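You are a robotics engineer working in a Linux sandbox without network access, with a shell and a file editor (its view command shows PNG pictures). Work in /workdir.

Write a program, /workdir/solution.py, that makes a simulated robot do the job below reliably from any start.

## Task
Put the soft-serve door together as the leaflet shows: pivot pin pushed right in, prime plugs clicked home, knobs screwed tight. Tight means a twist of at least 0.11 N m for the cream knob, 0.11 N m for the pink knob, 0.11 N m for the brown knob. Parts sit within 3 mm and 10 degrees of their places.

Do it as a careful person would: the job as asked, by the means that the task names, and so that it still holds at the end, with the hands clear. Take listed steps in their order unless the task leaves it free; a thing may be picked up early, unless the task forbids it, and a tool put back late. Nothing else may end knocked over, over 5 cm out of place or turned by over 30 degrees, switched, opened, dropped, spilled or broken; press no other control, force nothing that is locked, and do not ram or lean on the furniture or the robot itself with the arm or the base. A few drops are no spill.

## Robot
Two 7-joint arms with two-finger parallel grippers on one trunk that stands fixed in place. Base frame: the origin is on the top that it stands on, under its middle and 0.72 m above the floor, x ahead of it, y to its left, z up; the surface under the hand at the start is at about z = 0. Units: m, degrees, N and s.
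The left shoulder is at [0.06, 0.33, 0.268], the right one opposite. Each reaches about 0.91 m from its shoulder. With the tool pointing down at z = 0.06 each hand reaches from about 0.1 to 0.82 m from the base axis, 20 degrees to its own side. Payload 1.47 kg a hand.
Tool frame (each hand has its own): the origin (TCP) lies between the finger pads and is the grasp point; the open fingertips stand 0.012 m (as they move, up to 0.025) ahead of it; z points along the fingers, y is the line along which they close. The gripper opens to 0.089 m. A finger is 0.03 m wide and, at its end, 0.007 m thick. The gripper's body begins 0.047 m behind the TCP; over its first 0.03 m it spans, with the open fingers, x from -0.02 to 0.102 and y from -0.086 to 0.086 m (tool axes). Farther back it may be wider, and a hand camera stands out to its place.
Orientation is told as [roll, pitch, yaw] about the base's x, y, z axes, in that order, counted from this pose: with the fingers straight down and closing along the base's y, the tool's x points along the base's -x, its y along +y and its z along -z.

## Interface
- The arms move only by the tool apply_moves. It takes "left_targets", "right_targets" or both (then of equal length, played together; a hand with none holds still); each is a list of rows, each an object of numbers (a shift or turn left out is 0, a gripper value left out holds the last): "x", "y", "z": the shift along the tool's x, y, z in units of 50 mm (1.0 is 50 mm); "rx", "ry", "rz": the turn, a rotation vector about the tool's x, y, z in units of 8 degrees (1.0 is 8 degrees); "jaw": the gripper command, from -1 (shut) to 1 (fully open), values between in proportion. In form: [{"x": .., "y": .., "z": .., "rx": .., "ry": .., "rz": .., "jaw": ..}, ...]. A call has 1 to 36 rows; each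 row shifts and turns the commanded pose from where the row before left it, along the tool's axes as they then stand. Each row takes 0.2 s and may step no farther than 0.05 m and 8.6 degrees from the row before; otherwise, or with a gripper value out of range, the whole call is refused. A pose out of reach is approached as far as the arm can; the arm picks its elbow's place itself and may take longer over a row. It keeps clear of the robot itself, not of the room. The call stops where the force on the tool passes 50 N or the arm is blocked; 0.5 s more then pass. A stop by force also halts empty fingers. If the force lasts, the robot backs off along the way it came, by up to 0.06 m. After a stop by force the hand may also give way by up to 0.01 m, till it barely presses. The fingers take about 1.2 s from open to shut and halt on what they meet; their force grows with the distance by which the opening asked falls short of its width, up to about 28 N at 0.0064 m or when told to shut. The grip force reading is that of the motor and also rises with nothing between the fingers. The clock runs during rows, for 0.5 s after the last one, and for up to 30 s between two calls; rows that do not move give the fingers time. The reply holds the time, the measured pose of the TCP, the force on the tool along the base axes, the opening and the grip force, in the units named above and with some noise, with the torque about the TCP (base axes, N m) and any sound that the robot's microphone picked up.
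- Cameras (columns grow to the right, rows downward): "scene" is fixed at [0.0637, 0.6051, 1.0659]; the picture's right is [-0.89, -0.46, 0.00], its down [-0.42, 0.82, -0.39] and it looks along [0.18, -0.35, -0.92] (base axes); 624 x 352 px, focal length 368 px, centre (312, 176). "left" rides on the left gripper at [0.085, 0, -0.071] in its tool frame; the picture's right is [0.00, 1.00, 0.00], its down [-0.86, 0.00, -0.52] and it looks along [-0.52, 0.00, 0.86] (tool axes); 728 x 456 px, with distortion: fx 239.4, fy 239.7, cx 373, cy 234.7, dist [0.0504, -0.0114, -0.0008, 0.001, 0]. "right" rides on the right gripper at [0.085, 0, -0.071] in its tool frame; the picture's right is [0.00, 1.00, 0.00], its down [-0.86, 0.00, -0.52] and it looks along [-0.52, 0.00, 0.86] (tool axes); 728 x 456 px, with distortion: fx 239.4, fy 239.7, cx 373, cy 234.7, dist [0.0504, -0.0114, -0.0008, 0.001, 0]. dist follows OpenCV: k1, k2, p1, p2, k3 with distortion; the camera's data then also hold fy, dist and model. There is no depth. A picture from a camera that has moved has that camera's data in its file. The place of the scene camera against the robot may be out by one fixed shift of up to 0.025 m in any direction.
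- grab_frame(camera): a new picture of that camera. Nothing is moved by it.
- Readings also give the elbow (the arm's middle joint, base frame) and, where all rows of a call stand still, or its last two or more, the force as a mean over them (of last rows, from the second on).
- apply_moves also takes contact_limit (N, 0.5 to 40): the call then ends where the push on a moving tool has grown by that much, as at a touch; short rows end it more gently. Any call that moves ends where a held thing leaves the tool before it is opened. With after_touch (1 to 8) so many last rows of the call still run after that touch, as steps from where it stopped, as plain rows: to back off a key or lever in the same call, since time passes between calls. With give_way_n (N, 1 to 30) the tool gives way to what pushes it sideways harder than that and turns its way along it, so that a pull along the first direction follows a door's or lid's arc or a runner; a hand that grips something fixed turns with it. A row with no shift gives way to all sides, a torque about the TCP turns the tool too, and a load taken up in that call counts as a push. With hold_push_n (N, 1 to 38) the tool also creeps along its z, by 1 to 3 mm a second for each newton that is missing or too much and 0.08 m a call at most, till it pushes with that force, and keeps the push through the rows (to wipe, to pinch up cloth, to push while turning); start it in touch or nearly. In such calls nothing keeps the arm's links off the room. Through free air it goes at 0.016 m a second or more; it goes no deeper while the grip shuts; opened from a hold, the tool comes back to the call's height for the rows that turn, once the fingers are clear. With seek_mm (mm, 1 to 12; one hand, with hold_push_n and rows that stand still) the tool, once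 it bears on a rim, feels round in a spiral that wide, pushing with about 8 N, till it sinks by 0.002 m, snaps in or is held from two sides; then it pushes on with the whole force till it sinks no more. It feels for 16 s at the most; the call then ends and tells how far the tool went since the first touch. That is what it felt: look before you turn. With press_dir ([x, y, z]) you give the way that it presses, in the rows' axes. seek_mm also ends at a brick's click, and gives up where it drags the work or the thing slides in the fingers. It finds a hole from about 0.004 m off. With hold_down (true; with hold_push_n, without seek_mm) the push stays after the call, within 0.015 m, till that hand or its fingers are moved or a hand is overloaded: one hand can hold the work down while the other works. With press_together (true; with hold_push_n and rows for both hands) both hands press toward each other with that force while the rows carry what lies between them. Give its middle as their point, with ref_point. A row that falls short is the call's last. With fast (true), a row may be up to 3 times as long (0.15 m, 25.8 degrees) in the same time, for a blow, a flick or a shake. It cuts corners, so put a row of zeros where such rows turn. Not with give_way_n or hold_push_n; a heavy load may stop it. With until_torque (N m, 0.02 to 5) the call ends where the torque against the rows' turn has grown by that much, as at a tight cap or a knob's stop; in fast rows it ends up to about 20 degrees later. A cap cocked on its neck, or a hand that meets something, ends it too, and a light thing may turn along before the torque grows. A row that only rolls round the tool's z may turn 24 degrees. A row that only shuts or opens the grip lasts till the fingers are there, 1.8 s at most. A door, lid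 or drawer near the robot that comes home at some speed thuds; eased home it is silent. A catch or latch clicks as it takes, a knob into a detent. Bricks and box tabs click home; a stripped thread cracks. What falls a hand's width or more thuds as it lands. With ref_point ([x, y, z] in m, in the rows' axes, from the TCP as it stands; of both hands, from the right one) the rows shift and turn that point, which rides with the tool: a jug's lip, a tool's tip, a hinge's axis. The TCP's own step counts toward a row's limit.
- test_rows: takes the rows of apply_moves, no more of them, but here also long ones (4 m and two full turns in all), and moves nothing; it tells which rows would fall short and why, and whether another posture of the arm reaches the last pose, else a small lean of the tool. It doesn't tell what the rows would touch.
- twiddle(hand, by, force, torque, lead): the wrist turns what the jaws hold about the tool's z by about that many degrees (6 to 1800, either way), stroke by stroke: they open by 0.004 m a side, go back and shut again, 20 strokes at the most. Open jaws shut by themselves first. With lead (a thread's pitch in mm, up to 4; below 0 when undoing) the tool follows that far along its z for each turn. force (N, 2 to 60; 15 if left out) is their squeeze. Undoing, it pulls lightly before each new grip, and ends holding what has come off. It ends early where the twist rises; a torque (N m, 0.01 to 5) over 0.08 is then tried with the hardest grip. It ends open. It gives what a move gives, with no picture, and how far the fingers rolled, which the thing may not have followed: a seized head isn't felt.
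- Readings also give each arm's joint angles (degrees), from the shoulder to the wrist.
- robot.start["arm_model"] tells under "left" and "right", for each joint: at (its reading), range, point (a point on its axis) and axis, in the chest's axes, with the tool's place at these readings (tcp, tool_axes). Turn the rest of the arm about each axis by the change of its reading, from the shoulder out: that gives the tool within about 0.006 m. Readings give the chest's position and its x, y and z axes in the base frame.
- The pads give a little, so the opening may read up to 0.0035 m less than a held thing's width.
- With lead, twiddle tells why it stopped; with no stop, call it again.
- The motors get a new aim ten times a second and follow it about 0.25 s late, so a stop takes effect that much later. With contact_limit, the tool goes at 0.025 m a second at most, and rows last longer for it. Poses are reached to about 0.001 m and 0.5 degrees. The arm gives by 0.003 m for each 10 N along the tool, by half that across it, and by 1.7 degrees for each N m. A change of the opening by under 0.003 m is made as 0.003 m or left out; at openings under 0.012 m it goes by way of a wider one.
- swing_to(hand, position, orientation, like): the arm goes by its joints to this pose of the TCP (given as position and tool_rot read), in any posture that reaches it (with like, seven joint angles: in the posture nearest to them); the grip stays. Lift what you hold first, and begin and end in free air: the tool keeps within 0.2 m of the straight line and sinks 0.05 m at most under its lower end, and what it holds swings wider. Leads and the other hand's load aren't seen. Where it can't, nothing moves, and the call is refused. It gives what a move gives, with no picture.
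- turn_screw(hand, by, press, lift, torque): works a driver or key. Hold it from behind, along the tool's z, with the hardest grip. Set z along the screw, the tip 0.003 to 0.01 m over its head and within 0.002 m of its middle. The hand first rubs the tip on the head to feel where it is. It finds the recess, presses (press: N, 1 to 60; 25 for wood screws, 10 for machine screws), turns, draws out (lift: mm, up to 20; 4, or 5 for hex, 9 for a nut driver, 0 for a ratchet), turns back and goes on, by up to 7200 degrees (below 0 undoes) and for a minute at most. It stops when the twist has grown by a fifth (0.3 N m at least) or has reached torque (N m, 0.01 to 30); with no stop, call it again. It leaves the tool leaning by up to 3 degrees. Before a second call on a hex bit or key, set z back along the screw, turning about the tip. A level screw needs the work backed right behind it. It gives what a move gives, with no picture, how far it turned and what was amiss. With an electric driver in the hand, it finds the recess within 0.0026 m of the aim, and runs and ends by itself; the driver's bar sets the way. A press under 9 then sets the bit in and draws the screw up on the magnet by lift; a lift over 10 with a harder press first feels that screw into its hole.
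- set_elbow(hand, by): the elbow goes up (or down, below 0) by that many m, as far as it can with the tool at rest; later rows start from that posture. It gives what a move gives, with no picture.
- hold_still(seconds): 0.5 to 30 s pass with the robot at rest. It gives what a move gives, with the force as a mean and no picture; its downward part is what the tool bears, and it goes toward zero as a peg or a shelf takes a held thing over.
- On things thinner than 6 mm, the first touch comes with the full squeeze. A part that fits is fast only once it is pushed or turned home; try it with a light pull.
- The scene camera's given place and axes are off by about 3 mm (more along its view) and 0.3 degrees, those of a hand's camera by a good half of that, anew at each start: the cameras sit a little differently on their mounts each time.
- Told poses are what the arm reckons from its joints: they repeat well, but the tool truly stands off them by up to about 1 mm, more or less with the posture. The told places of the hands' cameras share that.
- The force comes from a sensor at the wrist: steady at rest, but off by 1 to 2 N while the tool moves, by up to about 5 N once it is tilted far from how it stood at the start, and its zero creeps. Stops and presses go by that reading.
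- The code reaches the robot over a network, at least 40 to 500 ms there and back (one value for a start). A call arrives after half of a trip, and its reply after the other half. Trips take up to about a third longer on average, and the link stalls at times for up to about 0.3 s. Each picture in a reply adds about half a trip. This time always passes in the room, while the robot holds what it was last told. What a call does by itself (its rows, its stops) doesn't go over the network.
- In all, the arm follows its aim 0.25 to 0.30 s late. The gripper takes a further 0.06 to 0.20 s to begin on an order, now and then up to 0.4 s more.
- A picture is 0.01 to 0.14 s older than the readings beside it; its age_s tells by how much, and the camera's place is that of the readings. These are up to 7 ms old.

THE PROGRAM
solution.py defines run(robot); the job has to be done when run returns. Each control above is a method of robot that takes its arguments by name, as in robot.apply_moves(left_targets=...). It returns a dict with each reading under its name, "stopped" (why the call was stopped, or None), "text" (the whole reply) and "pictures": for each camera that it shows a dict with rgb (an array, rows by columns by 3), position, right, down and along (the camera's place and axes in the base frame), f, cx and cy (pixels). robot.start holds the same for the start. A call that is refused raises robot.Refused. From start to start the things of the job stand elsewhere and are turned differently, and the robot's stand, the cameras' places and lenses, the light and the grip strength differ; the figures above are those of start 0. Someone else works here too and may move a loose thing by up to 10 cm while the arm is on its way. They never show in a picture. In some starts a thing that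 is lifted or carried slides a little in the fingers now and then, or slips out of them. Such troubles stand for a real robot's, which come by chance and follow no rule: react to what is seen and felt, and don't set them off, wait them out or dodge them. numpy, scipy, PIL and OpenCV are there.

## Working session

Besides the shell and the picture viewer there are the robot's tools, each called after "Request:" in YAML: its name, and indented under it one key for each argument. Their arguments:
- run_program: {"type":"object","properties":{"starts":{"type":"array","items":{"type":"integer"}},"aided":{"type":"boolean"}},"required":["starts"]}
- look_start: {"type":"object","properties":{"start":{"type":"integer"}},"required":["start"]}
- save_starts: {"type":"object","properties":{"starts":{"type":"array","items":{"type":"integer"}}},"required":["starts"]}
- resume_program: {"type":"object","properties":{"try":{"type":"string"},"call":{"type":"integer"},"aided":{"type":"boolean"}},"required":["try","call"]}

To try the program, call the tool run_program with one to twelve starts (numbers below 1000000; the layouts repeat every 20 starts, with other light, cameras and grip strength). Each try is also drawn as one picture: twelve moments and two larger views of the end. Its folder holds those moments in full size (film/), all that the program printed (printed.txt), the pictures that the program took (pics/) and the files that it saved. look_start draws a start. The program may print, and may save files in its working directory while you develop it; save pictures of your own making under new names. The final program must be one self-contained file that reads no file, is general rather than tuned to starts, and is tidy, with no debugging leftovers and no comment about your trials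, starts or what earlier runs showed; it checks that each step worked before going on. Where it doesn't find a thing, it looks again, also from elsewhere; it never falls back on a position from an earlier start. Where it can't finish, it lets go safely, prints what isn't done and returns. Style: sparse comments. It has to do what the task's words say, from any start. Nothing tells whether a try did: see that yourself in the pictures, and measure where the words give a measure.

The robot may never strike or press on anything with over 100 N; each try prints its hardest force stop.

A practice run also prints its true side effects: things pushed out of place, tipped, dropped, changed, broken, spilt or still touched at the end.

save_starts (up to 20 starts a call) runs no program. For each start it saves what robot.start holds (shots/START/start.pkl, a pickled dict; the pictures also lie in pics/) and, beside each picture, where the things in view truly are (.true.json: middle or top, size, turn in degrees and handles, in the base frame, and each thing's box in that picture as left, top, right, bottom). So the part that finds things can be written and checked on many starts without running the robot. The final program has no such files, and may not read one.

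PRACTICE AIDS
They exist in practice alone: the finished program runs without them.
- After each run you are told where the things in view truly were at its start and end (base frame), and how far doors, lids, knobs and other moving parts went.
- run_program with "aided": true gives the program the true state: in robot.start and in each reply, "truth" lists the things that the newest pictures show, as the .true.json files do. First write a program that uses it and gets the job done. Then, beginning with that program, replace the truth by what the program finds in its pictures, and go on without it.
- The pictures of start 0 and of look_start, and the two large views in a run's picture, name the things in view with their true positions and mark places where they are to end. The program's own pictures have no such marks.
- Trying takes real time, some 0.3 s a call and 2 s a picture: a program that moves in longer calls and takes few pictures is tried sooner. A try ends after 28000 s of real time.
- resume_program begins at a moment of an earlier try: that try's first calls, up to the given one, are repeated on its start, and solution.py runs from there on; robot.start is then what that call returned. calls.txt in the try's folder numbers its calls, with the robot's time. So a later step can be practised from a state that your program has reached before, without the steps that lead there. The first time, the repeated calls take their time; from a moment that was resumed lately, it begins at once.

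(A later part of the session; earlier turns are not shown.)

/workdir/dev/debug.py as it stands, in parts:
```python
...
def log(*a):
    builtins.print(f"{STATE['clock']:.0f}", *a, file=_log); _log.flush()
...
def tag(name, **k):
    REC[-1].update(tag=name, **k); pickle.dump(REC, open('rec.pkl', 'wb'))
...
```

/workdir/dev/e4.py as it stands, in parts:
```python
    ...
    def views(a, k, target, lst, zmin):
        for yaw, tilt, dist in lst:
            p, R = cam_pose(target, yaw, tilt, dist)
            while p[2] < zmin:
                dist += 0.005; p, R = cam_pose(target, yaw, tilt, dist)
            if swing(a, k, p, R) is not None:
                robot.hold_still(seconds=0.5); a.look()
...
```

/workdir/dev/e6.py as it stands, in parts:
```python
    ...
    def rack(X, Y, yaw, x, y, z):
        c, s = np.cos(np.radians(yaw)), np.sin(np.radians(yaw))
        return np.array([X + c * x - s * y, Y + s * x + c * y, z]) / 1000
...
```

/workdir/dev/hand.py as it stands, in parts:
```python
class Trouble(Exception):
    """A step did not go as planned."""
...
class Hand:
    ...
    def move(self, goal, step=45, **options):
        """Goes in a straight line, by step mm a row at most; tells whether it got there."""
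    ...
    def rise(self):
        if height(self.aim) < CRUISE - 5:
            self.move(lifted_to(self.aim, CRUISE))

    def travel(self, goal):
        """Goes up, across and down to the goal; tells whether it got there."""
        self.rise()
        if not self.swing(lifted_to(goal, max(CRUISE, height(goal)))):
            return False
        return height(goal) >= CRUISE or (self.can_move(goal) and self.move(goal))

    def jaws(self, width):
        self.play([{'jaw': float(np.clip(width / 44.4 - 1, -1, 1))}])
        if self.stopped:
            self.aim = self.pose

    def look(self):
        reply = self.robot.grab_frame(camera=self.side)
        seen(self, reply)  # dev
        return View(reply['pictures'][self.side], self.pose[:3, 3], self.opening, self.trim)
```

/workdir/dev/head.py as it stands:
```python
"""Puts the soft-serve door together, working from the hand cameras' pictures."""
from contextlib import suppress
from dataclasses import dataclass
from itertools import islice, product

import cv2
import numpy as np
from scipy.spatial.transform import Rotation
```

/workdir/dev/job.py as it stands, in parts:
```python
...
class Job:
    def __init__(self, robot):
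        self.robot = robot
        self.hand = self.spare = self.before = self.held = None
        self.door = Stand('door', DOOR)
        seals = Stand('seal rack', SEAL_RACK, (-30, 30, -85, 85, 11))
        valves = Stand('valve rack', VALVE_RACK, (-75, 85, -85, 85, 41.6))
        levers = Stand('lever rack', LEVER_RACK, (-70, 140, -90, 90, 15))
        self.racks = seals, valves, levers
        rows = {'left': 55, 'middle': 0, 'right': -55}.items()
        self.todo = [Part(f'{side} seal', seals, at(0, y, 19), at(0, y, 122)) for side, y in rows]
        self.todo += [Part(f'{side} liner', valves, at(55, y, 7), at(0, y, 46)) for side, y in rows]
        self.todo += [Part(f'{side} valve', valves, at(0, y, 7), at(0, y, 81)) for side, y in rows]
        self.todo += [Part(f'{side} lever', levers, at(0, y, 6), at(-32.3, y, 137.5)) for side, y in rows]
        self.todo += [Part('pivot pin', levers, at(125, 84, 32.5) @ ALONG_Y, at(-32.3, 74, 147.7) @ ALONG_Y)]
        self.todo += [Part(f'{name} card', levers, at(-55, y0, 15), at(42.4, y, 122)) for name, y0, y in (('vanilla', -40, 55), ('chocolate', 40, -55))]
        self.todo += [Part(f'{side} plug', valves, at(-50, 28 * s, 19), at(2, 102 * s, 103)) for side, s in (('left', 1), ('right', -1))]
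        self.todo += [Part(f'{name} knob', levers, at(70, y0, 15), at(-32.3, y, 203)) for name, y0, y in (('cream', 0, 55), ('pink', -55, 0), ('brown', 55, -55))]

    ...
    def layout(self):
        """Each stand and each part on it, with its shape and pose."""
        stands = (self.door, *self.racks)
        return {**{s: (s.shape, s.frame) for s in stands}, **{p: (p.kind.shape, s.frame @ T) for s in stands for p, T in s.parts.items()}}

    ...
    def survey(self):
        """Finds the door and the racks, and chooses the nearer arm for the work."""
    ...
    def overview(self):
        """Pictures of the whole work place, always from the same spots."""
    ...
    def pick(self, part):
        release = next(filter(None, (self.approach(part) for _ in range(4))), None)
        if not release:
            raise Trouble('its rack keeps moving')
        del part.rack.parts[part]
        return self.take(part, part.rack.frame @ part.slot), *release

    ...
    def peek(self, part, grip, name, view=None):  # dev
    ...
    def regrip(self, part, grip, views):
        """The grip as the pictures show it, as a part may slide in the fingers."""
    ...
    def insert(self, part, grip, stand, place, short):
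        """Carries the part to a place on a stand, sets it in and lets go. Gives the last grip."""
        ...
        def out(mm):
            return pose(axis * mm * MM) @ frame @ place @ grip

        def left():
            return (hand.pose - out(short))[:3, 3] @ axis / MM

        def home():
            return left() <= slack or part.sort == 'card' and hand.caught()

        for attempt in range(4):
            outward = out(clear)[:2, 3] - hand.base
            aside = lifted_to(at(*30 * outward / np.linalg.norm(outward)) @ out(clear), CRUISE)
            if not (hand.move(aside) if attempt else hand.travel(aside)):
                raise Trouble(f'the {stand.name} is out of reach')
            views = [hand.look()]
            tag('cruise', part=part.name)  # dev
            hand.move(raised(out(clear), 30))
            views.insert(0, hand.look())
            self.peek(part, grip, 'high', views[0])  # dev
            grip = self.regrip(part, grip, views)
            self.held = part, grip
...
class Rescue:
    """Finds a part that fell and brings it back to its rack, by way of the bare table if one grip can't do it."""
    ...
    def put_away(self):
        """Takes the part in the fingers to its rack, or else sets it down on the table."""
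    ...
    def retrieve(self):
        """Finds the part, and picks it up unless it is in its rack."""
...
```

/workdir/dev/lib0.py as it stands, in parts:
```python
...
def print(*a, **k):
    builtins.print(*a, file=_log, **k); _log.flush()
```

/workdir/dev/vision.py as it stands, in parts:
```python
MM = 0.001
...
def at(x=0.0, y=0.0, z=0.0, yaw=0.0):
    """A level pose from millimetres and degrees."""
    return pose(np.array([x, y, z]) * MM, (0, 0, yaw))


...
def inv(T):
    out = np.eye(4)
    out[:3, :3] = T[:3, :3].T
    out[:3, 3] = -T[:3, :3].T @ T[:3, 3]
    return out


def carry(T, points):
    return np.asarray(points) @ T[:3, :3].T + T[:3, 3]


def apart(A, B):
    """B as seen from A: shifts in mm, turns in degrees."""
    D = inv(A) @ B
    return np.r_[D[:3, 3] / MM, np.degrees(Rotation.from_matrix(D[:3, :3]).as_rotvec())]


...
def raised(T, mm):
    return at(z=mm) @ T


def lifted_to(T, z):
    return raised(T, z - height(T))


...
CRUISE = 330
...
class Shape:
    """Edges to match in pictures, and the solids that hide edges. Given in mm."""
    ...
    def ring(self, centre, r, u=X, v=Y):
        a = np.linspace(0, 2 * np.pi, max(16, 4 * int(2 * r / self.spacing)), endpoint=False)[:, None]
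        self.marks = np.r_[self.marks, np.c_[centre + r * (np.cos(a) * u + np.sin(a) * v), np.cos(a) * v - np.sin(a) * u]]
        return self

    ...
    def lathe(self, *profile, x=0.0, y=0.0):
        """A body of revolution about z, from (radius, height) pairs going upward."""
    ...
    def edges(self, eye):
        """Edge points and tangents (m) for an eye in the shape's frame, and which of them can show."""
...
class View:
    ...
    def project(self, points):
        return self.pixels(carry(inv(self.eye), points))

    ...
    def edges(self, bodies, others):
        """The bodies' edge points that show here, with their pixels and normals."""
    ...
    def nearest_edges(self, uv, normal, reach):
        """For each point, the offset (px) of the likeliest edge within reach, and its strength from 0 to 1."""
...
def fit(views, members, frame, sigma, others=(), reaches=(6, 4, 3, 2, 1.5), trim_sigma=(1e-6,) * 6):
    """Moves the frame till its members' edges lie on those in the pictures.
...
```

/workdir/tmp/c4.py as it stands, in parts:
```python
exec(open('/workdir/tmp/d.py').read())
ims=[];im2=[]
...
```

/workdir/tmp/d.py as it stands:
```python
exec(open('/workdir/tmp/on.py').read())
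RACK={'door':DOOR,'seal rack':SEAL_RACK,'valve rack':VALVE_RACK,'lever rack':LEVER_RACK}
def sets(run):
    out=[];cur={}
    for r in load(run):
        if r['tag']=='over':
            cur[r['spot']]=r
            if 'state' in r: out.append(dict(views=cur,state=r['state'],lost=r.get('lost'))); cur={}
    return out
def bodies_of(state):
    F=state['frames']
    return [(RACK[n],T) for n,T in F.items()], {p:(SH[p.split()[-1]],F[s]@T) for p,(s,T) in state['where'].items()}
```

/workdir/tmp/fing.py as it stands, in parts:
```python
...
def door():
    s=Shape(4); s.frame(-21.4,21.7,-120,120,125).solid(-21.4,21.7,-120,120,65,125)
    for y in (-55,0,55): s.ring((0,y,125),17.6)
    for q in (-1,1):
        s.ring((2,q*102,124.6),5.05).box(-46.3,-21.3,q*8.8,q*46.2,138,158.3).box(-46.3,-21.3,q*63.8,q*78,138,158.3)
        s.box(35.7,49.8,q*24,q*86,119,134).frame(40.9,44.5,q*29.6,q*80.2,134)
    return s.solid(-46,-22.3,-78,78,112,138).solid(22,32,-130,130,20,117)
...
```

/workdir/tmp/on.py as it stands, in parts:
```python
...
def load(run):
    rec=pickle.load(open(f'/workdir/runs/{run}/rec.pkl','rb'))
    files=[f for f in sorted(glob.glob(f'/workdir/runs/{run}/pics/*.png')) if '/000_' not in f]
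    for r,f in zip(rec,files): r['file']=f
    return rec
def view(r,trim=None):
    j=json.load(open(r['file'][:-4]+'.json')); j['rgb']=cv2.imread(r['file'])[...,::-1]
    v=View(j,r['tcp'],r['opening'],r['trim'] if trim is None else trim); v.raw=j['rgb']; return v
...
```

View /workdir/tmp/a.png

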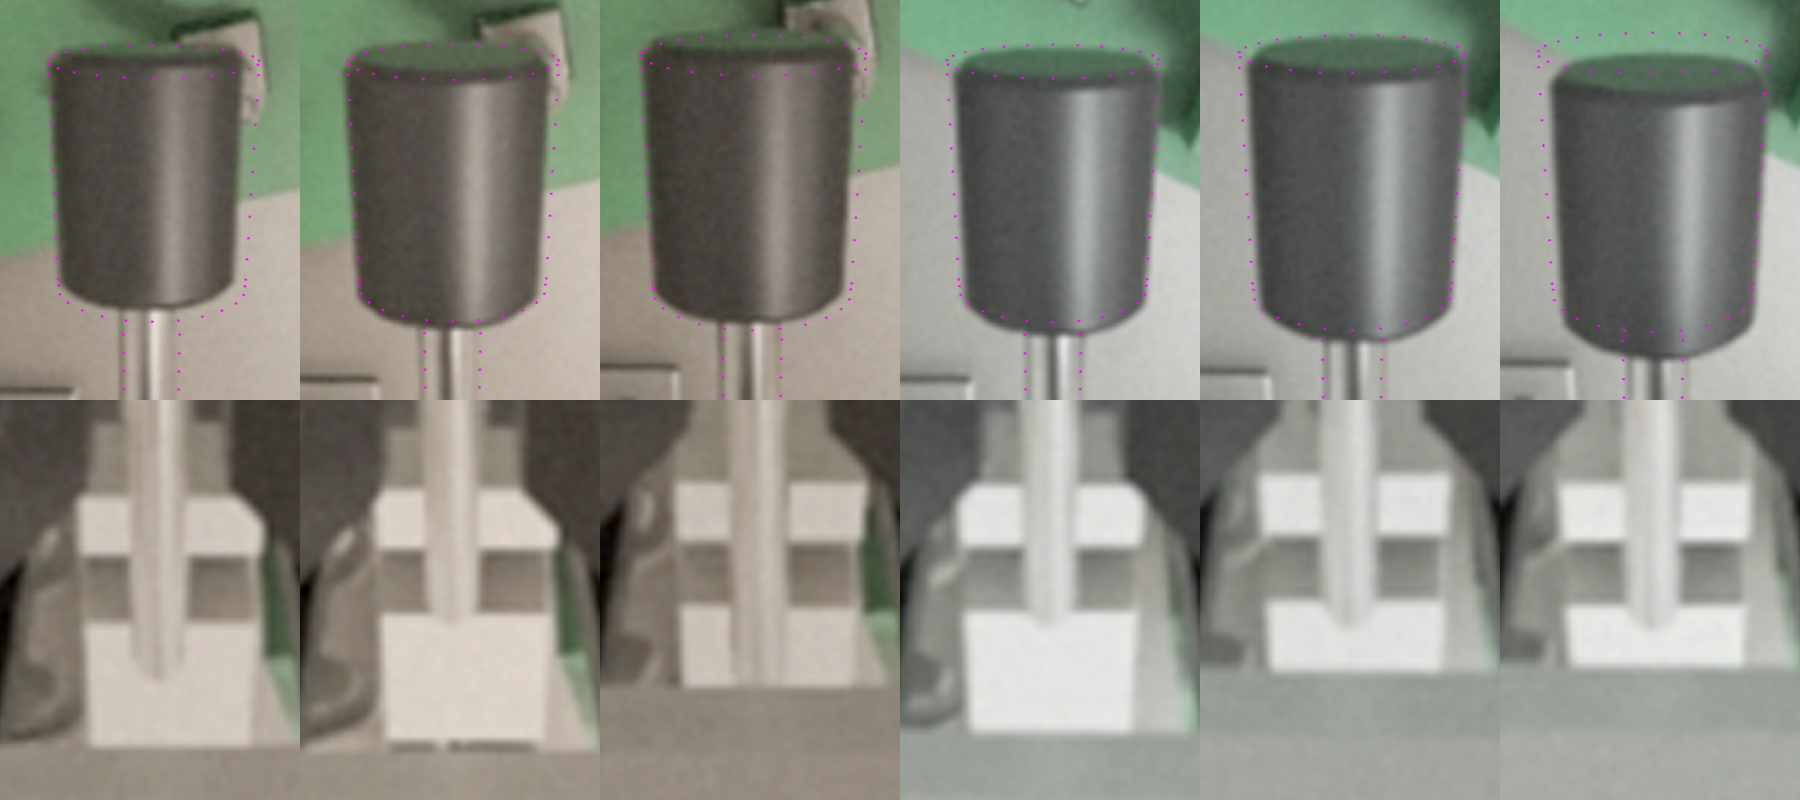

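```bash
cd /workdir; cat > tmp/c5.py <<'E'
exec(open('/workdir/tmp/d.py').read())
import os
def inhand(v):
    v.eye=inv(v.tool)@v.eye; v.hand=(v.hand[0],np.eye(4)); return v
D=[]
for d in sorted(glob.glob('/workdir/runs/033_*')+glob.glob('/workdir/runs/040_*')+glob.glob('/workdir/runs/044_*')):
    run=os.path.basename(d); rec=load(run)
    i=next((i for i,r in enumerate(rec) if r['tag']=='high' and r['part']=='pivot pin'),None)
    if i is not None: D.append((run,rec[i],rec[i-1]))
pickle.dump(D,open('/workdir/tmp/pin.pkl','wb'))
for run,r,r0 in D:
    v=inhand(view(r)); T=inv(r['grip']); out=[]
    # widths of head and shaft
    for rad,zs in ((8.7,np.arange(157,171,1.)),(2.8,np.arange(125,150,2.)),(2.8,np.arange(10,50,3.))):
        s=Shape(1); s.flanks=np.array([(0,0,rad,z,0) for z in zs])
        p,uv,n=v.edges([(s,T)],[]); o,st=v.nearest_edges(uv,n,3)
        k=np.linalg.norm(v.project(p+(0,1e-3,0))-uv,axis=1); side=np.sign(p[:,1]-T[1,3]); o=o*np.sign(n[:,0])/k
        out+=[rad+(np.median(o[side>0])-np.median(o[side<0]))/2,(np.median(o[side>0])+np.median(o[side<0]))/2]
    print(run,np.array(out))
E
python3 tmp/c5.py 2>&1 | grep -v Warn | head -40
```

```text
033_start20 [ 8.89 -0.02  2.81  0.2   3.27 -0.27]
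033_start21 [8.79 0.57 2.58 0.   3.14 0.06]
033_start22 [ 8.66 -0.09  3.04 -0.02  3.08  0.2 ]
033_start23 [ 8.52 -0.3   2.65  0.06  2.5   0.01]
033_start24 [ 8.62  0.13  3.03 -0.    3.08 -0.26]
033_start25 [ 8.69 -0.01  2.82  0.21  2.42  0.79]
033_start26 [8.81 0.01 2.44 0.07 2.78 0.31]
033_start27 [ 8.7   0.07  2.74  0.38  3.08 -0.06]
033_start28 [ 8.73  0.12  3.03  0.08  3.07 -0.07]
033_start29 [8.68 0.38 2.84 0.46 2.46 0.53]
033_start30 [ 8.65  0.4   2.69 -0.12  2.41  0.21]
033_start31 [8.68 0.2  2.81 0.34 2.75 0.51]
040_start100 [8.92 0.49 3.1  0.21 3.19 0.3 ]
040_start101 [ 8.7  -0.58  2.7  -0.05  2.61  0.08]
040_start103 [ 8.7   0.15  2.71  0.31  2.37 -0.12]
040_start104 [ 8.62  0.09  2.73  0.36  3.17 -0.64]
040_start105 [8.68 0.29 2.89 0.42 2.63 0.85]
040_start106 [ 8.66 -0.16  2.7   0.22  3.01  0.13]
040_start107 [ 8.77 -0.32  2.73  0.04  2.27  0.08]
040_start108 [8.72 0.7  2.55 0.13 3.28 0.67]
040_start109 [8.77 0.63 2.86 0.69 2.48 0.69]
040_start110 [ 8.63  0.05  2.68 -0.35  3.02 -0.11]
040_start111 [8.65 0.33 2.9  0.33 2.77 0.4 ]
044_start113 [ 8.67  0.14  2.97  0.18  2.61 -0.23]
044_start114 [ 8.65 -0.09  3.08 -0.15  3.06  0.15]
044_start115 [ 8.66 -0.15  2.71  0.39  3.05  0.14]
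044_start116 [8.77 0.23 2.93 0.26 2.9  0.02]
044_start117 [ 8.69 -0.42  2.67 -0.01  3.08 -0.1 ]
044_start118 [ 8.76  0.05  2.65 -0.22  3.1  -0.21]
044_start119 [ 8.65  0.08  2.86  0.12  2.8  -0.39]
044_start120 [8.57 0.31 2.75 0.1  3.01 0.13]
044_start121 [ 8.24  0.08  3.06  0.07  3.01 -0.09]
044_start122 [8.52 0.46 3.   0.17 3.63 1.19]
044_start123 [ 8.81  0.02  2.68 -0.35  3.01  0.4 ]
```

```bash
cd /workdir; cat > tmp/c6.py <<'E'
exec(open('/workdir/tmp/d.py').read())
def inhand(v):
    v.eye=inv(v.tool)@v.eye; v.hand=(v.hand[0],np.eye(4)); return v
D=[d for d in pickle.load(open('/workdir/tmp/pin.pkl','rb')) if d[0] not in('044_start121',)]
V=[(inhand(view(r)),inv(r['grip'])) for run,r,r0 in D]
def model(r=8.7,c=0.8,z0=154,z1=174,sp=1.5):
    return Shape(sp).lathe((r-c,z0),(r,z0+c),(r,z1-c),(r-c,z1)).ring((0,0,z0+c),r).ring((0,0,z1),r-c)
piv=at(z=164)
for kw in (dict(),dict(c=0.5),dict(c=1.1),dict(c=1.4),dict(z0=154.5),dict(z0=155),dict(z0=153.5),dict(z0=155.5,c=1.1),dict(z0=154.5,c=1.1)):
    s=model(**kw); out=[]
    for v,T in V:
        F=fit([v],[(s,inv(piv))],T@piv,(0.7,3,2,3,0.3,0.01),[],(5,3,2,1.5))[0]
        p,uv,n=v.edges([(s,F@inv(piv))],[]); o,st=v.nearest_edges(uv,n,1.5)
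        out.append(np.r_[apart(T@piv,F)[:4],np.sqrt(np.average(np.minimum(o**2,1),weights=st))])
    print(kw,np.mean(out,0),np.std(out,0))
E
python3 tmp/c6.py 2>&1 | grep -v Warn | head -40
```

```text
{} [-0.11  0.19 -0.09 -0.17  0.28] [0.3  0.85 0.41 1.36 0.09]
{'c': 0.5} [-0.11  0.28 -0.16 -0.12  0.38] [0.31 1.   0.34 1.52 0.07]
{'c': 1.1} [-0.1   0.31  0.01 -0.18  0.28] [0.3  0.76 0.45 0.66 0.09]
{'c': 1.4} [-0.11  0.35 -0.06 -0.59  0.34] [0.3  0.77 0.36 0.32 0.05]
{'z0': 154.5} [-0.11  0.19 -0.07  0.09  0.28] [0.31 0.8  0.42 1.03 0.08]
{'z0': 155} [-0.12  0.17 -0.07  0.17  0.28] [0.3  0.78 0.38 0.89 0.08]
{'z0': 153.5} [-0.11  0.49 -0.07 -0.17  0.34] [0.31 0.94 0.35 1.37 0.12]
{'z0': 155.5, 'c': 1.1} [-0.12  0.35  0.   -0.2   0.27] [0.3  0.76 0.38 0.59 0.08]
{'z0': 154.5, 'c': 1.1} [-0.11  0.31  0.   -0.18  0.28] [0.3  0.75 0.4  0.53 0.08]
```

```bash
cd /workdir; cat > tmp/c7.py <<'E'
exec(open('/workdir/tmp/d.py').read())
def inhand(v):
    v.eye=inv(v.tool)@v.eye; v.hand=(v.hand[0],np.eye(4)); return v
def model(r=8.7,c=1.0,z0=154.5,z1=174,sp=1.5):
    return Shape(sp).lathe((r-c,z0),(r,z0+c),(r,z1-c),(r-c,z1)).ring((0,0,z0+c),r).ring((0,0,z1),r-c)
piv=at(z=164); s=model()
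for run in ('045_start121','045_start122'):
  rec=[r for r in load(run) if r['tag'] in('low','high','back')]
  for k in range(6):
    line=[]
    for r in rec[3*k:3*k+3]:
        v=inhand(view(r)); T=inv(r['grip'])
        F=fit([v],[(s,inv(piv))],T@piv,(0.7,5,3,5,0.3,0.01),[],(7,5,3,2,1.5,1.5))[0]@inv(piv)
        t=[t for t in r['truth'] if t['name']=='pivot pin']
        d=[carry(inv(T)@F,(0,0,z*MM))[1]/MM for z in (0,103,164)]
        line.append(f"{np.array(d).round(1)} {apart(T,F)[3]:.1f} ({t[0]['tilt']-90 if t else None})")
    print(*line,sep='  |  ')
E
python3 tmp/c7.py 2>&1 | grep -v Warn | head -40
```

```text
[-0.1 -0.2 -0.2] 0.1 (0)  |  [1.7 1.  0.5] 0.4 (4)  |  [-14.4  -5.7  -0.6] -4.8 (4)
[ 0.8  0.3 -0. ] 0.3 (0)  |  [-9.7 -4.9 -2.1] -2.6 (2)  |  [-9.6 -5.1 -2.5] -2.5 (2)
[-11.5  -4.2   0.1] -4.0 (0)  |  [-11.5  -4.    0.4] -4.2 (0)  |  [ 0.4  0.1 -0.1] 0.2 (0)
[-4.3  1.7  5.2] -3.3 (0)  |  [14.1  5.6  0.5] 4.7 (0)  |  [-10.8  -3.8   0.3] -3.9 (0)
[-12.1  -4.6  -0.1] -4.2 (0)  |  [-12.1  -4.5  -0. ] -4.2 (0)  |  [-10.7  -4.1  -0.2] -3.7 (0)
[-4.  -2.8 -2.1] -0.7 (3)  |  [11.4  3.1 -1.8] 4.6 (3)  |  [-3.2 -2.3 -1.8] -0.5 (3)
[1.2 0.6 0.2] 0.4 (0)  |  [ 0.6  0.1 -0.2] 0.3 (0)  |  [-6.7 -3.3 -1.3] -1.9 (4)
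[0.6 0.4 0.2] 0.1 (0)  |  [0.  0.1 0.1] -0.0 (0)  |  [-9.4 -4.6 -1.7] -2.7 (4)
[-10.   -3.7   0. ] -3.5 (0)  |  [ 0.7  0.1 -0.3] 0.3 (0)  |  [-7.5 -5.2 -3.8] -1.3 (2)
[ 3.8  1.3 -0.2] 1.4 (0)  |  [23.4  8.3 -0.6] 8.4 (0)  |  [ 3.2  1.1 -0.2] 1.2 (0)
[7.1 2.8 0.3] 2.4 (0)  |  [18.7  6.8 -0.2] 6.6 (0)  |  [9.2 3.6 0.3] 3.1 (0)
[1.1 0.7 0.4] 0.3 (0)  |  [0.9 0.5 0.2] 0.2 (0)  |  [1.  0.5 0.2] 0.3 (0)
```

```bash
cd /workdir; sed -n "$(grep -n 'PART vanilla card' runs/044_start122/log.txt | cut -d: -f1),\$p" runs/044_start122/log.txt | grep -vE 'REFIT|close_ups|overview| picture' | sed -E 's/ +/ /g' | awk 'NR<8 || (/PLAN rack/ && !n++){p=NR+7} NR<22 || NR<=p' | cut -c1-330 | head -40
```

```text
727 PART vanilla card
727 GRIP [-90. 0. 0. 59.9 0. 0. ]
729 move<rise [202.6 150.8 330.9 0.2 0.3 179.5] w 0.0 22.7 F [0.1, -0.6, 0.8] q [ 32 -51 11 139 9 91 39] 
732 swing<travel<approach [110. -76.3 329.3 0. -0.3 63.9] w 0.0 22.9 F [0.1, -0.3, 0.3] q [ 80 -13 2 114 0 79 -34] 
733 move<travel [109.5 -75.8 144.5 0.1 -0.3 64. ] w 0.0 22.9 F [0.2, -0.4, 0.4] q [ 78 -5 5 137 0 48 -33] 
735 jaws<approach [109.6 -75.9 144.8 0.1 -0.2 64. ] w 20.0 0.0 F [-0.1, -0.3, 0.7] q [ 78 -5 5 137 0 48 -33] 
736 move<approach [108.5 -78.3 144.7 0.1 -0.2 64. ] w 20.0 0.0 F [0.1, -0.7, 0.4] q [ 78 -4 5 136 0 48 -33] 
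738 move<approach [108.5 -78.4 106.5 0.1 -0.2 64. ] w 20.0 0.0 F [-0.2, -0.5, 0.6] q [ 78 0 5 139 0 41 -33] 
740 move<approach [109.5 -78.1 105.8 0.1 -0.2 64. ] w 20.0 0.1 F [0.0, -0.7, 0.7] q [ 78 0 5 139 0 41 -33] 
742 move<approach [109. -77.6 80.7 0.1 -0.3 64. ] w 20.0 0.0 F [0.0, -0.6, 0.6] q [ 78 3 6 140 -1 37 -32] 
743 jaws<take [109. -77.8 80.9 0.1 -0.2 64. ] w 2.8 24.7 F [0.1, -0.6, 0.6] q [ 78 3 6 140 -1 37 -32] 
745 move<take [109.3 -77.9 109.5 0.1 -0.2 64. ] w 2.8 25.5 F [0.0, -0.8, 0.3] q [ 77 0 6 139 0 42 -33] 
747 move<rise [108.3 -77.9 329.7 0.1 -0.2 64. ] w 2.8 24.6 F [0.0, -0.9, 0.2] q [ 80 -13 3 114 1 79 -33] 
749 swing<travel<insert [307.8 302.3 330.3 0.3 -0.2 89.8] w 2.8 24.6 F [0.0, -0.6, 0.7] q [ 8 -45 -1 137 -1 88 -83] 
750 move<insert [278.4 305.2 239.6 0.3 -0.2 89.7] w 2.8 25.3 F [0.0, -0.8, 0.0] q [ 8 -54 -1 156 -1 78 -83] 
753 move<insert [278.2 305.1 210.1 0.3 -0.2 89.7] w 2.8 24.9 F [0.0, -0.5, 0.5] q [ 8 -54 -1 161 -1 73 -82] 
754 move<insert [277.9 304.9 205.6 0.3 -0.2 89.7] w 2.8 25.0 F [0.0, -0.6, 0.5] q [ 8 -54 -1 162 -1 73 -82] 
755 move<insert [278.5 304.9 204.1 0.2 -0.2 89.7] w 2.8 25.2 F [0.3, -0.5, 1.1] q [ 8 -54 -1 162 -1 72 -82] stopped in row 4 (left hand): CONTACT
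756 move<caught [278.1 305.7 205.9 0.3 -0.2 89.7] w 2.8 24.6 F [0.0, -0.6, 0.4] q [ 8 -54 -1 162 -1 72 -83] 
759 move<caught [274. 305.3 206.2 0.1 -0.1 89.7] w 3.2 25.1 F [1.2, -1.0, 0.6] q [ 8 -55 -1 162 -1 73 -82] 
760 move<caught [278. 305.5 204. 0.3 -0.2 89.7] w 2.8 25.0 F [-0.2, -0.8, 0.9] q [ 8 -54 -1 162 -1 72 -82] 
906 PLAN rack [109. -78. 81. 0. -0. 64.]
907 swing<travel<insert [ 112.8 -107.5 329.5 0.2 -0.2 64.1] w 3.2 24.5 F [0.2, -0.7, 0.0] q [ 79 -7 3 108 0 79 -33] 
908 move<insert [ 112.3 -105.6 318.3 0.1 -0.1 64.1] w 3.2 25.1 F [0.1, -0.8, 0.0] q [ 79 -8 4 111 1 77 -33] left hand out of reach, approached as far as the arm can: row 1 (row 1: the arm would meet the other arm; short by 0.026 m and 0.0 degrees)
909 move<insert [ 112.4 -105.7 318.3 0.2 -0.1 64.1] w 3.2 24.9 F [0.1, -0.7, 0.3] q [ 79 -8 4 111 1 77 -33] left hand out of reach, approached as far as the arm can: row 1 (row 1: the arm would meet the other arm; short by 0.042 m and 0.0 degrees)
911 move<insert [ 112.4 -105.6 318.3 0.2 -0.1 64.1] w 3.2 25.3 F [0.1, -0.8, 0.3] q [ 79 -8 4 111 1 77 -33] left hand out of reach, approached as far as the arm can: row 1 (row 1: the arm would meet the other arm; short by 0.043 m and 0.0 degrees)
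912 move<insert [ 112.3 -105.4 317.1 0.2 -0.1 64.1] w 3.2 24.4 F [0.0, -0.8, 0.3] q [ 79 -8 4 111 1 77 -33] left hand out of reach, approached as far as the arm can: row 1 (row 1: the arm would meet the other arm; short by 0.006 m and 0.0 degrees)
912 move<caught [ 112.3 -105.4 319.3 0.1 -0.1 64.1] w 3.2 24.5 F [0.1, -0.8, 0.1] q [ 79 -8 4 110 1 78 -33] 
915 move<caught [ 109.4 -104.1 319. 0.2 -0.1 64.1] w 3.2 25.6 F [0.2, -0.7, 0.2] q [ 79 -8 4 111 1 78 -33] 
```

```bash
cd /workdir; python3 - <<'E'
s=open('dev/job.py').read()
s=s.replace("""            outward = out(clear)[:2, 3] - hand.base
            aside = lifted_to(at(*30 * outward / np.linalg.norm(outward)) @ out(clear), CRUISE)
""","""            aside = lifted_to(at(30) @ out(clear), CRUISE)
""")
open('dev/job.py','w').write(s)
E
cat > dev/e25.py <<'E'


def run(robot):
    import traceback
    job = Job(robot)
    job.survey()
    hand = job.hand
    for part in job.todo * 2:
        log('PART', part.name)
        try:
            try:
                grip, seat, short = job.pick(part)
                out = job.door.frame @ seat @ at(z=part.kind.entry + 10) @ grip
                hand.travel(lifted_to(at(30) @ out, CRUISE)); views = [hand.look()]; tag('cruise', part=part.name)
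                hand.move(raised(out, 30)); views.insert(0, hand.look())
                job.peek(part, grip, 'high', views[0])
                job.regrip(part, grip, views)
                job.insert(part, grip, part.rack, part.slot, 0)
                continue
            except Stuck: log('NOTE stuck')
            except Lost as l: log('NOTE', l); job.held = None; part.rack.parts.pop(part, None)
            for _ in range(10):
                try:
                    if job.held: Rescue(job, part).put_away()
                    elif part in part.rack.parts: log('NOTE RESCUED'); break
                    else: Rescue(job, part).retrieve()
                except Lost as l: log('NOTE', l); job.held = None
            else: raise Trouble('too many')
        except Exception as t:
            isinstance(t, Trouble) or log(traceback.format_exc())
            log('TROUBLE', t); hand.rise(); hand.jaws(89); job.held = None
            part.rack.parts.pop(part, None); part.gone = True
            job.before = job.overview(), job.layout()
E
sed -i 's/        log(.PART., part.name)/        if hasattr(part, "gone"): continue\n&/' dev/e25.py
./mk.sh head.py debug.py vision.py models.py search.py hand.py job.py e25.py
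```

```text
(no output)
```

Request:
run_program:
  starts: [121,122,112,113]
  aided: true

```text
start 121: the program ran to its end; ended at 1498 s after 1288 calls; force stops 0; side effects: none; picture: runs/046_start121/film.png
truly, at the start (base frame, m): spout seal middle [0.327, 0.556, 0.021], turned -109.0 degrees; spout liner middle [0.108, 0.602, 0.052], turned -76.0 degrees; draw valve middle [0.055, 0.589, 0.048], turned -76.0 degrees; draw lever middle [0.201, 0.009, 0.042], turned -77.0 degrees; spout seal middle [0.309, 0.504, 0.021], turned -109.0 degrees; spout liner middle [0.121, 0.549, 0.052], turned -76.0 degrees; draw valve middle [0.067, 0.536, 0.048], turned -76.0 degrees; draw lever middle [0.213, -0.044, 0.042], turned -77.0 degrees; spout seal middle [0.291, 0.452, 0.021], turned -109.0 degrees; spout liner middle [0.134, 0.495, 0.052], turned -76.0 degrees; draw valve middle [0.08, 0.482, 0.048], turned -76.0 degrees; draw lever middle [0.225, -0.098, 0.042], turned -77.0 degrees; pivot pin middle [0.321, -0.023, 0.032], turned 26.0 degrees; vanilla card middle [0.153, -0.099, 0.045], turned -77.0 degrees; chocolate card middle [0.136, -0.021, 0.045], turned -77.0 degrees; cream knob middle [0.266, -0.032, 0.039], turned -77.0 degrees
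truly, at the end (base frame, m): spout seal middle [0.328, 0.558, 0.021], turned -108.0 degrees; spout liner middle [0.108, 0.603, 0.052], turned -76.0 degrees; draw valve middle [0.055, 0.59, 0.048], turned -76.0 degrees; draw lever middle [0.201, 0.012, 0.042], turned -77.0 degrees; spout seal middle [0.31, 0.507, 0.021], turned -108.0 degrees; spout liner middle [0.121, 0.55, 0.052], turned -82.0 degrees; draw valve middle [0.068, 0.536, 0.048], turned -78.0 degrees; draw lever middle [0.214, -0.042, 0.042], turned -79.0 degrees; spout seal middle [0.293, 0.454, 0.021], turned -109.0 degrees; spout liner middle [0.134, 0.496, 0.052], turned -76.0 degrees; draw valve middle [0.081, 0.483, 0.048], turned -76.0 degrees; draw lever middle [0.226, -0.096, 0.042], turned -77.0 degrees; pivot pin middle [0.322, -0.021, 0.032], turned 44.0 degrees; vanilla card middle [0.155, -0.098, 0.045], turned -76.0 degrees; chocolate card middle [0.136, -0.02, 0.045], turned -77.0 degrees; cream knob middle [0.266, -0.029, 0.039], turned -90.0 degrees

start 122: the program ran to its end; ended at 1684 s after 1291 calls; force stops 0; side effects: none; picture: runs/046_start122/film.png
truly, at the start (base frame, m): spout seal middle [0.232, 0.609, 0.021], turned -89.0 degrees; spout liner middle [0.119, 0.59, 0.052], turned -83.0 degrees; draw valve middle [0.065, 0.584, 0.048], turned -83.0 degrees; draw lever middle [0.213, -0.021, 0.042], turned -115.0 degrees; spout seal middle [0.233, 0.554, 0.021], turned -89.0 degrees; spout liner middle [0.126, 0.536, 0.052], turned -83.0 degrees; draw valve middle [0.071, 0.529, 0.048], turned -83.0 degrees; draw lever middle [0.19, -0.071, 0.042], turned -115.0 degrees; spout seal middle [0.233, 0.499, 0.021], turned -89.0 degrees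; spout liner middle [0.133, 0.481, 0.052], turned -83.0 degrees; draw valve middle [0.078, 0.475, 0.048], turned -83.0 degrees; draw lever middle [0.166, -0.121, 0.042], turned -115.0 degrees; pivot pin middle [0.287, -0.121, 0.032], turned -12.0 degrees; cream knob middle [0.239, -0.095, 0.039], turned -115.0 degrees; pink knob middle [0.215, -0.144, 0.039], turned -115.0 degrees; brown knob middle [0.262, -0.045, 0.039], turned -115.0 degrees
truly, at the end (base frame, m): spout seal middle [0.234, 0.609, 0.021], turned -89.0 degrees; spout liner middle [0.12, 0.591, 0.052], turned -83.0 degrees; draw valve middle [0.065, 0.583, 0.048], turned -80.0 degrees; draw lever middle [0.214, -0.011, 0.042], turned -116.0 degrees; spout seal middle [0.234, 0.555, 0.021], turned -89.0 degrees; spout liner middle [0.127, 0.536, 0.052], turned -83.0 degrees; draw valve middle [0.071, 0.529, 0.048], turned -83.0 degrees; draw lever middle [0.188, -0.06, 0.042], turned -117.0 degrees; spout seal middle [0.234, 0.5, 0.021], turned -89.0 degrees; spout liner middle [0.134, 0.481, 0.052], turned -83.0 degrees; draw valve middle [0.078, 0.475, 0.048], turned -83.0 degrees; draw lever middle [0.163, -0.11, 0.042], turned -118.0 degrees; pivot pin middle [0.284, -0.113, 0.032], turned -16.0 degrees; vanilla card middle [0.107, -0.062, 0.045], turned -118.0 degrees; chocolate card middle [0.144, 0.009, 0.045], turned -118.0 degrees; cream knob middle [0.237, -0.085, 0.039], turned -127.0 degrees

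start 112: the program ran to its end; ended at 1844 s after 1320 calls; force stops 0; side effects: none; picture: runs/046_start112/film.png
truly, at the start (base frame, m): spout seal middle [0.325, 0.109, 0.021], turned -84.0 degrees; spout liner middle [0.237, 0.13, 0.052], turned -102.0 degrees; draw valve middle [0.183, 0.141, 0.048], turned -102.0 degrees; draw lever middle [0.285, -0.44, 0.042], turned -92.0 degrees; spout seal middle [0.331, 0.055, 0.021], turned -84.0 degrees; spout liner middle [0.225, 0.076, 0.052], turned -102.0 degrees; draw valve middle [0.171, 0.088, 0.048], turned -102.0 degrees; draw lever middle [0.283, -0.495, 0.042], turned -92.0 degrees; spout seal middle [0.337, 0.0, 0.021], turned -84.0 degrees; spout liner middle [0.214, 0.022, 0.052], turned -102.0 degrees; draw valve middle [0.16, 0.034, 0.048], turned -102.0 degrees; draw lever middle [0.282, -0.55, 0.042], turned -92.0 degrees; pivot pin middle [0.393, -0.501, 0.032], turned 12.0 degrees; vanilla card middle [0.212, -0.533, 0.045], turned -92.0 degrees; chocolate card middle [0.214, -0.453, 0.045], turned -92.0 degrees; cream knob middle [0.338, -0.497, 0.039], turned -92.0 degrees
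truly, at the end (base frame, m): spout seal middle [0.326, 0.108, 0.021], turned -98.0 degrees; spout liner middle [0.237, 0.131, 0.052], turned -112.0 degrees; draw valve middle [0.184, 0.142, 0.048], turned -105.0 degrees; draw lever middle [0.285, -0.441, 0.042], turned -92.0 degrees; spout seal middle [0.332, 0.054, 0.021], turned -84.0 degrees; spout liner middle [0.226, 0.077, 0.052], turned -92.0 degrees; draw valve middle [0.172, 0.088, 0.048], turned -106.0 degrees; draw lever middle [0.284, -0.496, 0.042], turned -92.0 degrees; spout seal middle [0.338, 0.0, 0.021], turned -90.0 degrees; spout liner middle [0.214, 0.023, 0.052], turned -102.0 degrees; draw valve middle [0.16, 0.035, 0.048], turned -105.0 degrees; draw lever middle [0.281, -0.55, 0.042], turned -91.0 degrees; pivot pin middle [0.393, -0.502, 0.032], turned 23.0 degrees; vanilla card middle [0.212, -0.533, 0.045], turned -92.0 degrees; chocolate card middle [0.214, -0.453, 0.045], turned -92.0 degrees; cream knob middle [0.338, -0.497, 0.039], turned -91.0 degrees

start 113: the program ran to its end; ended at 1654 s after 1333 calls; force stops 0; side effects: none; picture: runs/046_start113/film.png
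truly, at the start (base frame, m): spout seal middle [0.34, 0.02, 0.021], turned -58.0 degrees; spout liner middle [0.203, 0.113, 0.052], turned -84.0 degrees; draw valve middle [0.149, 0.108, 0.048], turned -84.0 degrees; draw lever middle [0.25, -0.505, 0.042], turned -76.0 degrees; spout seal middle [0.369, -0.027, 0.021], turned -58.0 degrees; spout liner middle [0.209, 0.058, 0.052], turned -84.0 degrees; draw valve middle [0.154, 0.053, 0.048], turned -84.0 degrees; draw lever middle [0.264, -0.558, 0.042], turned -76.0 degrees; spout seal middle [0.399, -0.074, 0.021], turned -58.0 degrees; spout liner middle [0.214, 0.004, 0.052], turned -84.0 degrees; draw valve middle [0.16, -0.002, 0.048], turned -84.0 degrees; draw lever middle [0.277, -0.612, 0.042], turned -76.0 degrees; pivot pin middle [0.37, -0.535, 0.032], turned 28.0 degrees; vanilla card middle [0.205, -0.614, 0.045], turned -76.0 degrees; chocolate card middle [0.185, -0.537, 0.045], turned -76.0 degrees; cream knob middle [0.316, -0.545, 0.039], turned -76.0 degrees
truly, at the end (base frame, m): spout seal middle [0.341, 0.02, 0.021], turned -57.0 degrees; spout liner middle [0.203, 0.113, 0.052], turned -78.0 degrees; draw valve middle [0.149, 0.108, 0.048], turned -84.0 degrees; draw lever middle [0.243, -0.502, 0.042], turned -75.0 degrees; spout seal middle [0.37, -0.026, 0.021], turned -57.0 degrees; spout liner middle [0.209, 0.059, 0.052], turned -84.0 degrees; draw valve middle [0.154, 0.054, 0.048], turned -85.0 degrees; draw lever middle [0.257, -0.556, 0.042], turned -75.0 degrees; spout seal middle [0.399, -0.073, 0.021], turned -54.0 degrees; spout liner middle [0.214, 0.004, 0.052], turned -85.0 degrees; draw valve middle [0.159, -0.002, 0.048], turned -88.0 degrees; draw lever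 middle [0.272, -0.609, 0.042], turned -74.0 degrees; pivot pin middle [0.364, -0.531, 0.032], turned 51.0 degrees; cream knob middle [0.31, -0.541, 0.039], turned -68.0 degrees; pink knob middle [0.325, -0.594, 0.039], turned -86.0 degrees; brown knob middle [0.295, -0.487, 0.039], turned -68.0 degrees
```

```bash
cd /workdir; cat > tmp/c8.py <<'E'
import glob,re,sys,numpy as np
for f in sorted(glob.glob(f'/workdir/runs/{sys.argv[1]}_*/log.txt')):
    print('#',f[14:-8]); t=open(f).read().split(' PART ')[1:]
    for b in t:
        name=b.split('\n')[0]; sort=name.split()[-1]; out=[]; big=False
        for l in b.split('\n'):
            m=re.match(r'\d+ HELD (\w+) \[(.*)\] (-?\d+) (.*)',l)
            if m:
                d=np.array(m[2].split(),float); yaw=(int(m[3])+90)%180-90; tilt=float(m[4])-90*(sort=='pin')
                if sort not in('lever','valve','card'): yaw=0
                big|=np.linalg.norm(d)>(5 if sort=='seal' else 2.5) or abs(yaw)>3 or (abs(tilt)>1.5 and sort!='seal')
                out.append(f"H{'' if m[1]=='high' else 's'} {d[0]:.0f} {d[1]:.0f} {d[2]:.0f} y{yaw} t{tilt:.0f}")
            elif re.match(r'\d+ (SLIDE|NOTE|TROUBLE|CONFIRM|PLAN|TOUCH)',l):
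                big=True; out.append(re.sub(r'\s+',' ',re.sub(r'[][,]|\.(?= |\])','',l.split(' ',1)[1])).replace('-0 ','0 ').replace('SLIDE','S').replace('CONFIRM','C').replace('NOTE it ','')[:42])
            elif 'left the tool' in l: out.append('DROP '+l.split()[1]+' z'+re.search(r'\[\s*\S+\s+\S+\s+(\S+)',l)[1])
        if big: print(name[0],sort,'|'.join(out)[:330])
E
python3 tmp/c8.py 046
```

```text
# 046_start112
m liner DROP move<take z141.4|slipped out of the fingers|C 0.76 226 77 52 1 e 1|NOTE RESCUED
m valve H -0 -0 0 y-4 t0|H -0 1 -0 y-4 t0
r lever H 0 -1 1 y4 t2|S 0 0 0 0 0 6 0.38 0.36 0.51|H -0 -2 3 y8 t3|S 0 0 0 0 0 8 0.37 0.51
v card H -0 -0 4 y0 t0|H 0 -0 8 y0 t1
l plug S -2 0 0.1 0 3.5 0 0.45 0.48|S -2.3 0 0.1 0 4 0 0.52 0.58
m valve H 0 -0 -0 y-4 t1|H -0 -0 -1 y-4 t1
l lever DROP move<rise z245.7|slipped out of the fingers|C 0.75 285 -441 41 0 e 1|NOTE RESCUED
p pin H -0 -0 -0 y0 t0|H 1 -0 0 y0 t5|S 0 14.3 1 8 0 0 0.47 0.49|Hs 1 -1 2 y0 t-2|H 1 -0 2 y0 t-2
c card H 0 -0 0 y0 t0|H 1 0 3 y0 t0
l plug S -2.3 0 0.1 0 4 0 0.51 0.6
# 046_start113
r valve H 0 0 -1 y-3 t0|H 1 1 -1 y-4 t0
p pin H -0 -0 1 y0 t0|S 0 9 0.3 5 0 0 0.39 0.42|H -0 1 1 y0 t0
r valve H 0 1 -1 y-3 t1|H 1 0 -1 y-4 t1
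m lever H 0 2 1 y-5 t1|S 0 0 0 0 0 -7 0.4 0.36 0.5|H -0 2 1 y-8 t2|S 0 0 0 0 0 -7.5 0.33 0.49
v card H 0 0 -1 y0 t0|H 1 1 5 y0 t1
c card DROP move<rise z329.8|slipped out of the fingers|C 0.17|C 0.87 42 -563 1 90 e 1|TROUBLE it lies where the fingers cannot t
p knob H -1 0 3 y0 t0|S 0 0 -3 0 0 0 0.43 0.73 0.66
# 046_start121
m valve H -0 0 -1 y-5 t0|H -0 0 -1 y-5 t0|S 0 0 0 0 0 -3 0.63 0.66
r valve H 0 -0 3 y-4 t0|H 0 0 3 y-4 t0
v card H 0 -1 -0 y0 t0|H -1 0 7 y0 t0
c card H 0 -0 6 y1 t0|H -0 -0 7 y0 t0
r seal NOTE the grip missed it|C 0.97 292 454 22 1 e 1|NOTE RESCUED
r valve H 1 0 -1 y-4 t0|H 0 -0 -1 y-4 t0|S 0 0 0 0 0 -4.5 0.67 0.68
p pin H -1 1 1 y0 t2|H 1 -0 -0 y0 t3|S 0 10.8 0.5 6 0 0 0.46 0.5
l plug S -7.8 0 1 0 13.5 0 0.42 0.43
c knob H 0 0 1 y0 t0|H -0 0 4 y0 t1|S 2.5 0 0.1 0 -4.5 0 0.28 0.44 0.44
# 046_start122
m lever H 0 -2 0 y7 t1|S 0 0 0 0 0 3.5 0.37 0.48|H 1 -2 0 y7 t1|S 0 0 0 0 0 5 0.41 0.48
r lever H -0 -1 -0 y0 t0|H 1 -3 0 y4 t1|S 0 0 0 0 0 6.5 0.28 0.46
p pin H -0 -1 1 y0 t0|H -1 -0 1 y0 t3|S 0 10.8 0.5 6 0 0 0.32 0.4
v card H -0 0 4 y0 t0|H -1 -0 5 y0 t0
c card H 0 -0 6 y1 t0|H -0 -0 6 y1 t0
l plug S -2 0 0.1 0 3.5 0 0.38 0.47|S -2.3 0 0.1 0 4 0 0.42 0.53
l lever H 0 -1 1 y6 t2|S 0 0 0 0 0 3.5 0.35 0.43|H -0 -2 1 y5 t2|S 0 0 0 0 0 6 0.37 0.47
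v card H 0 1 7 y1 t1|H -2 1 6 y0 t1
```

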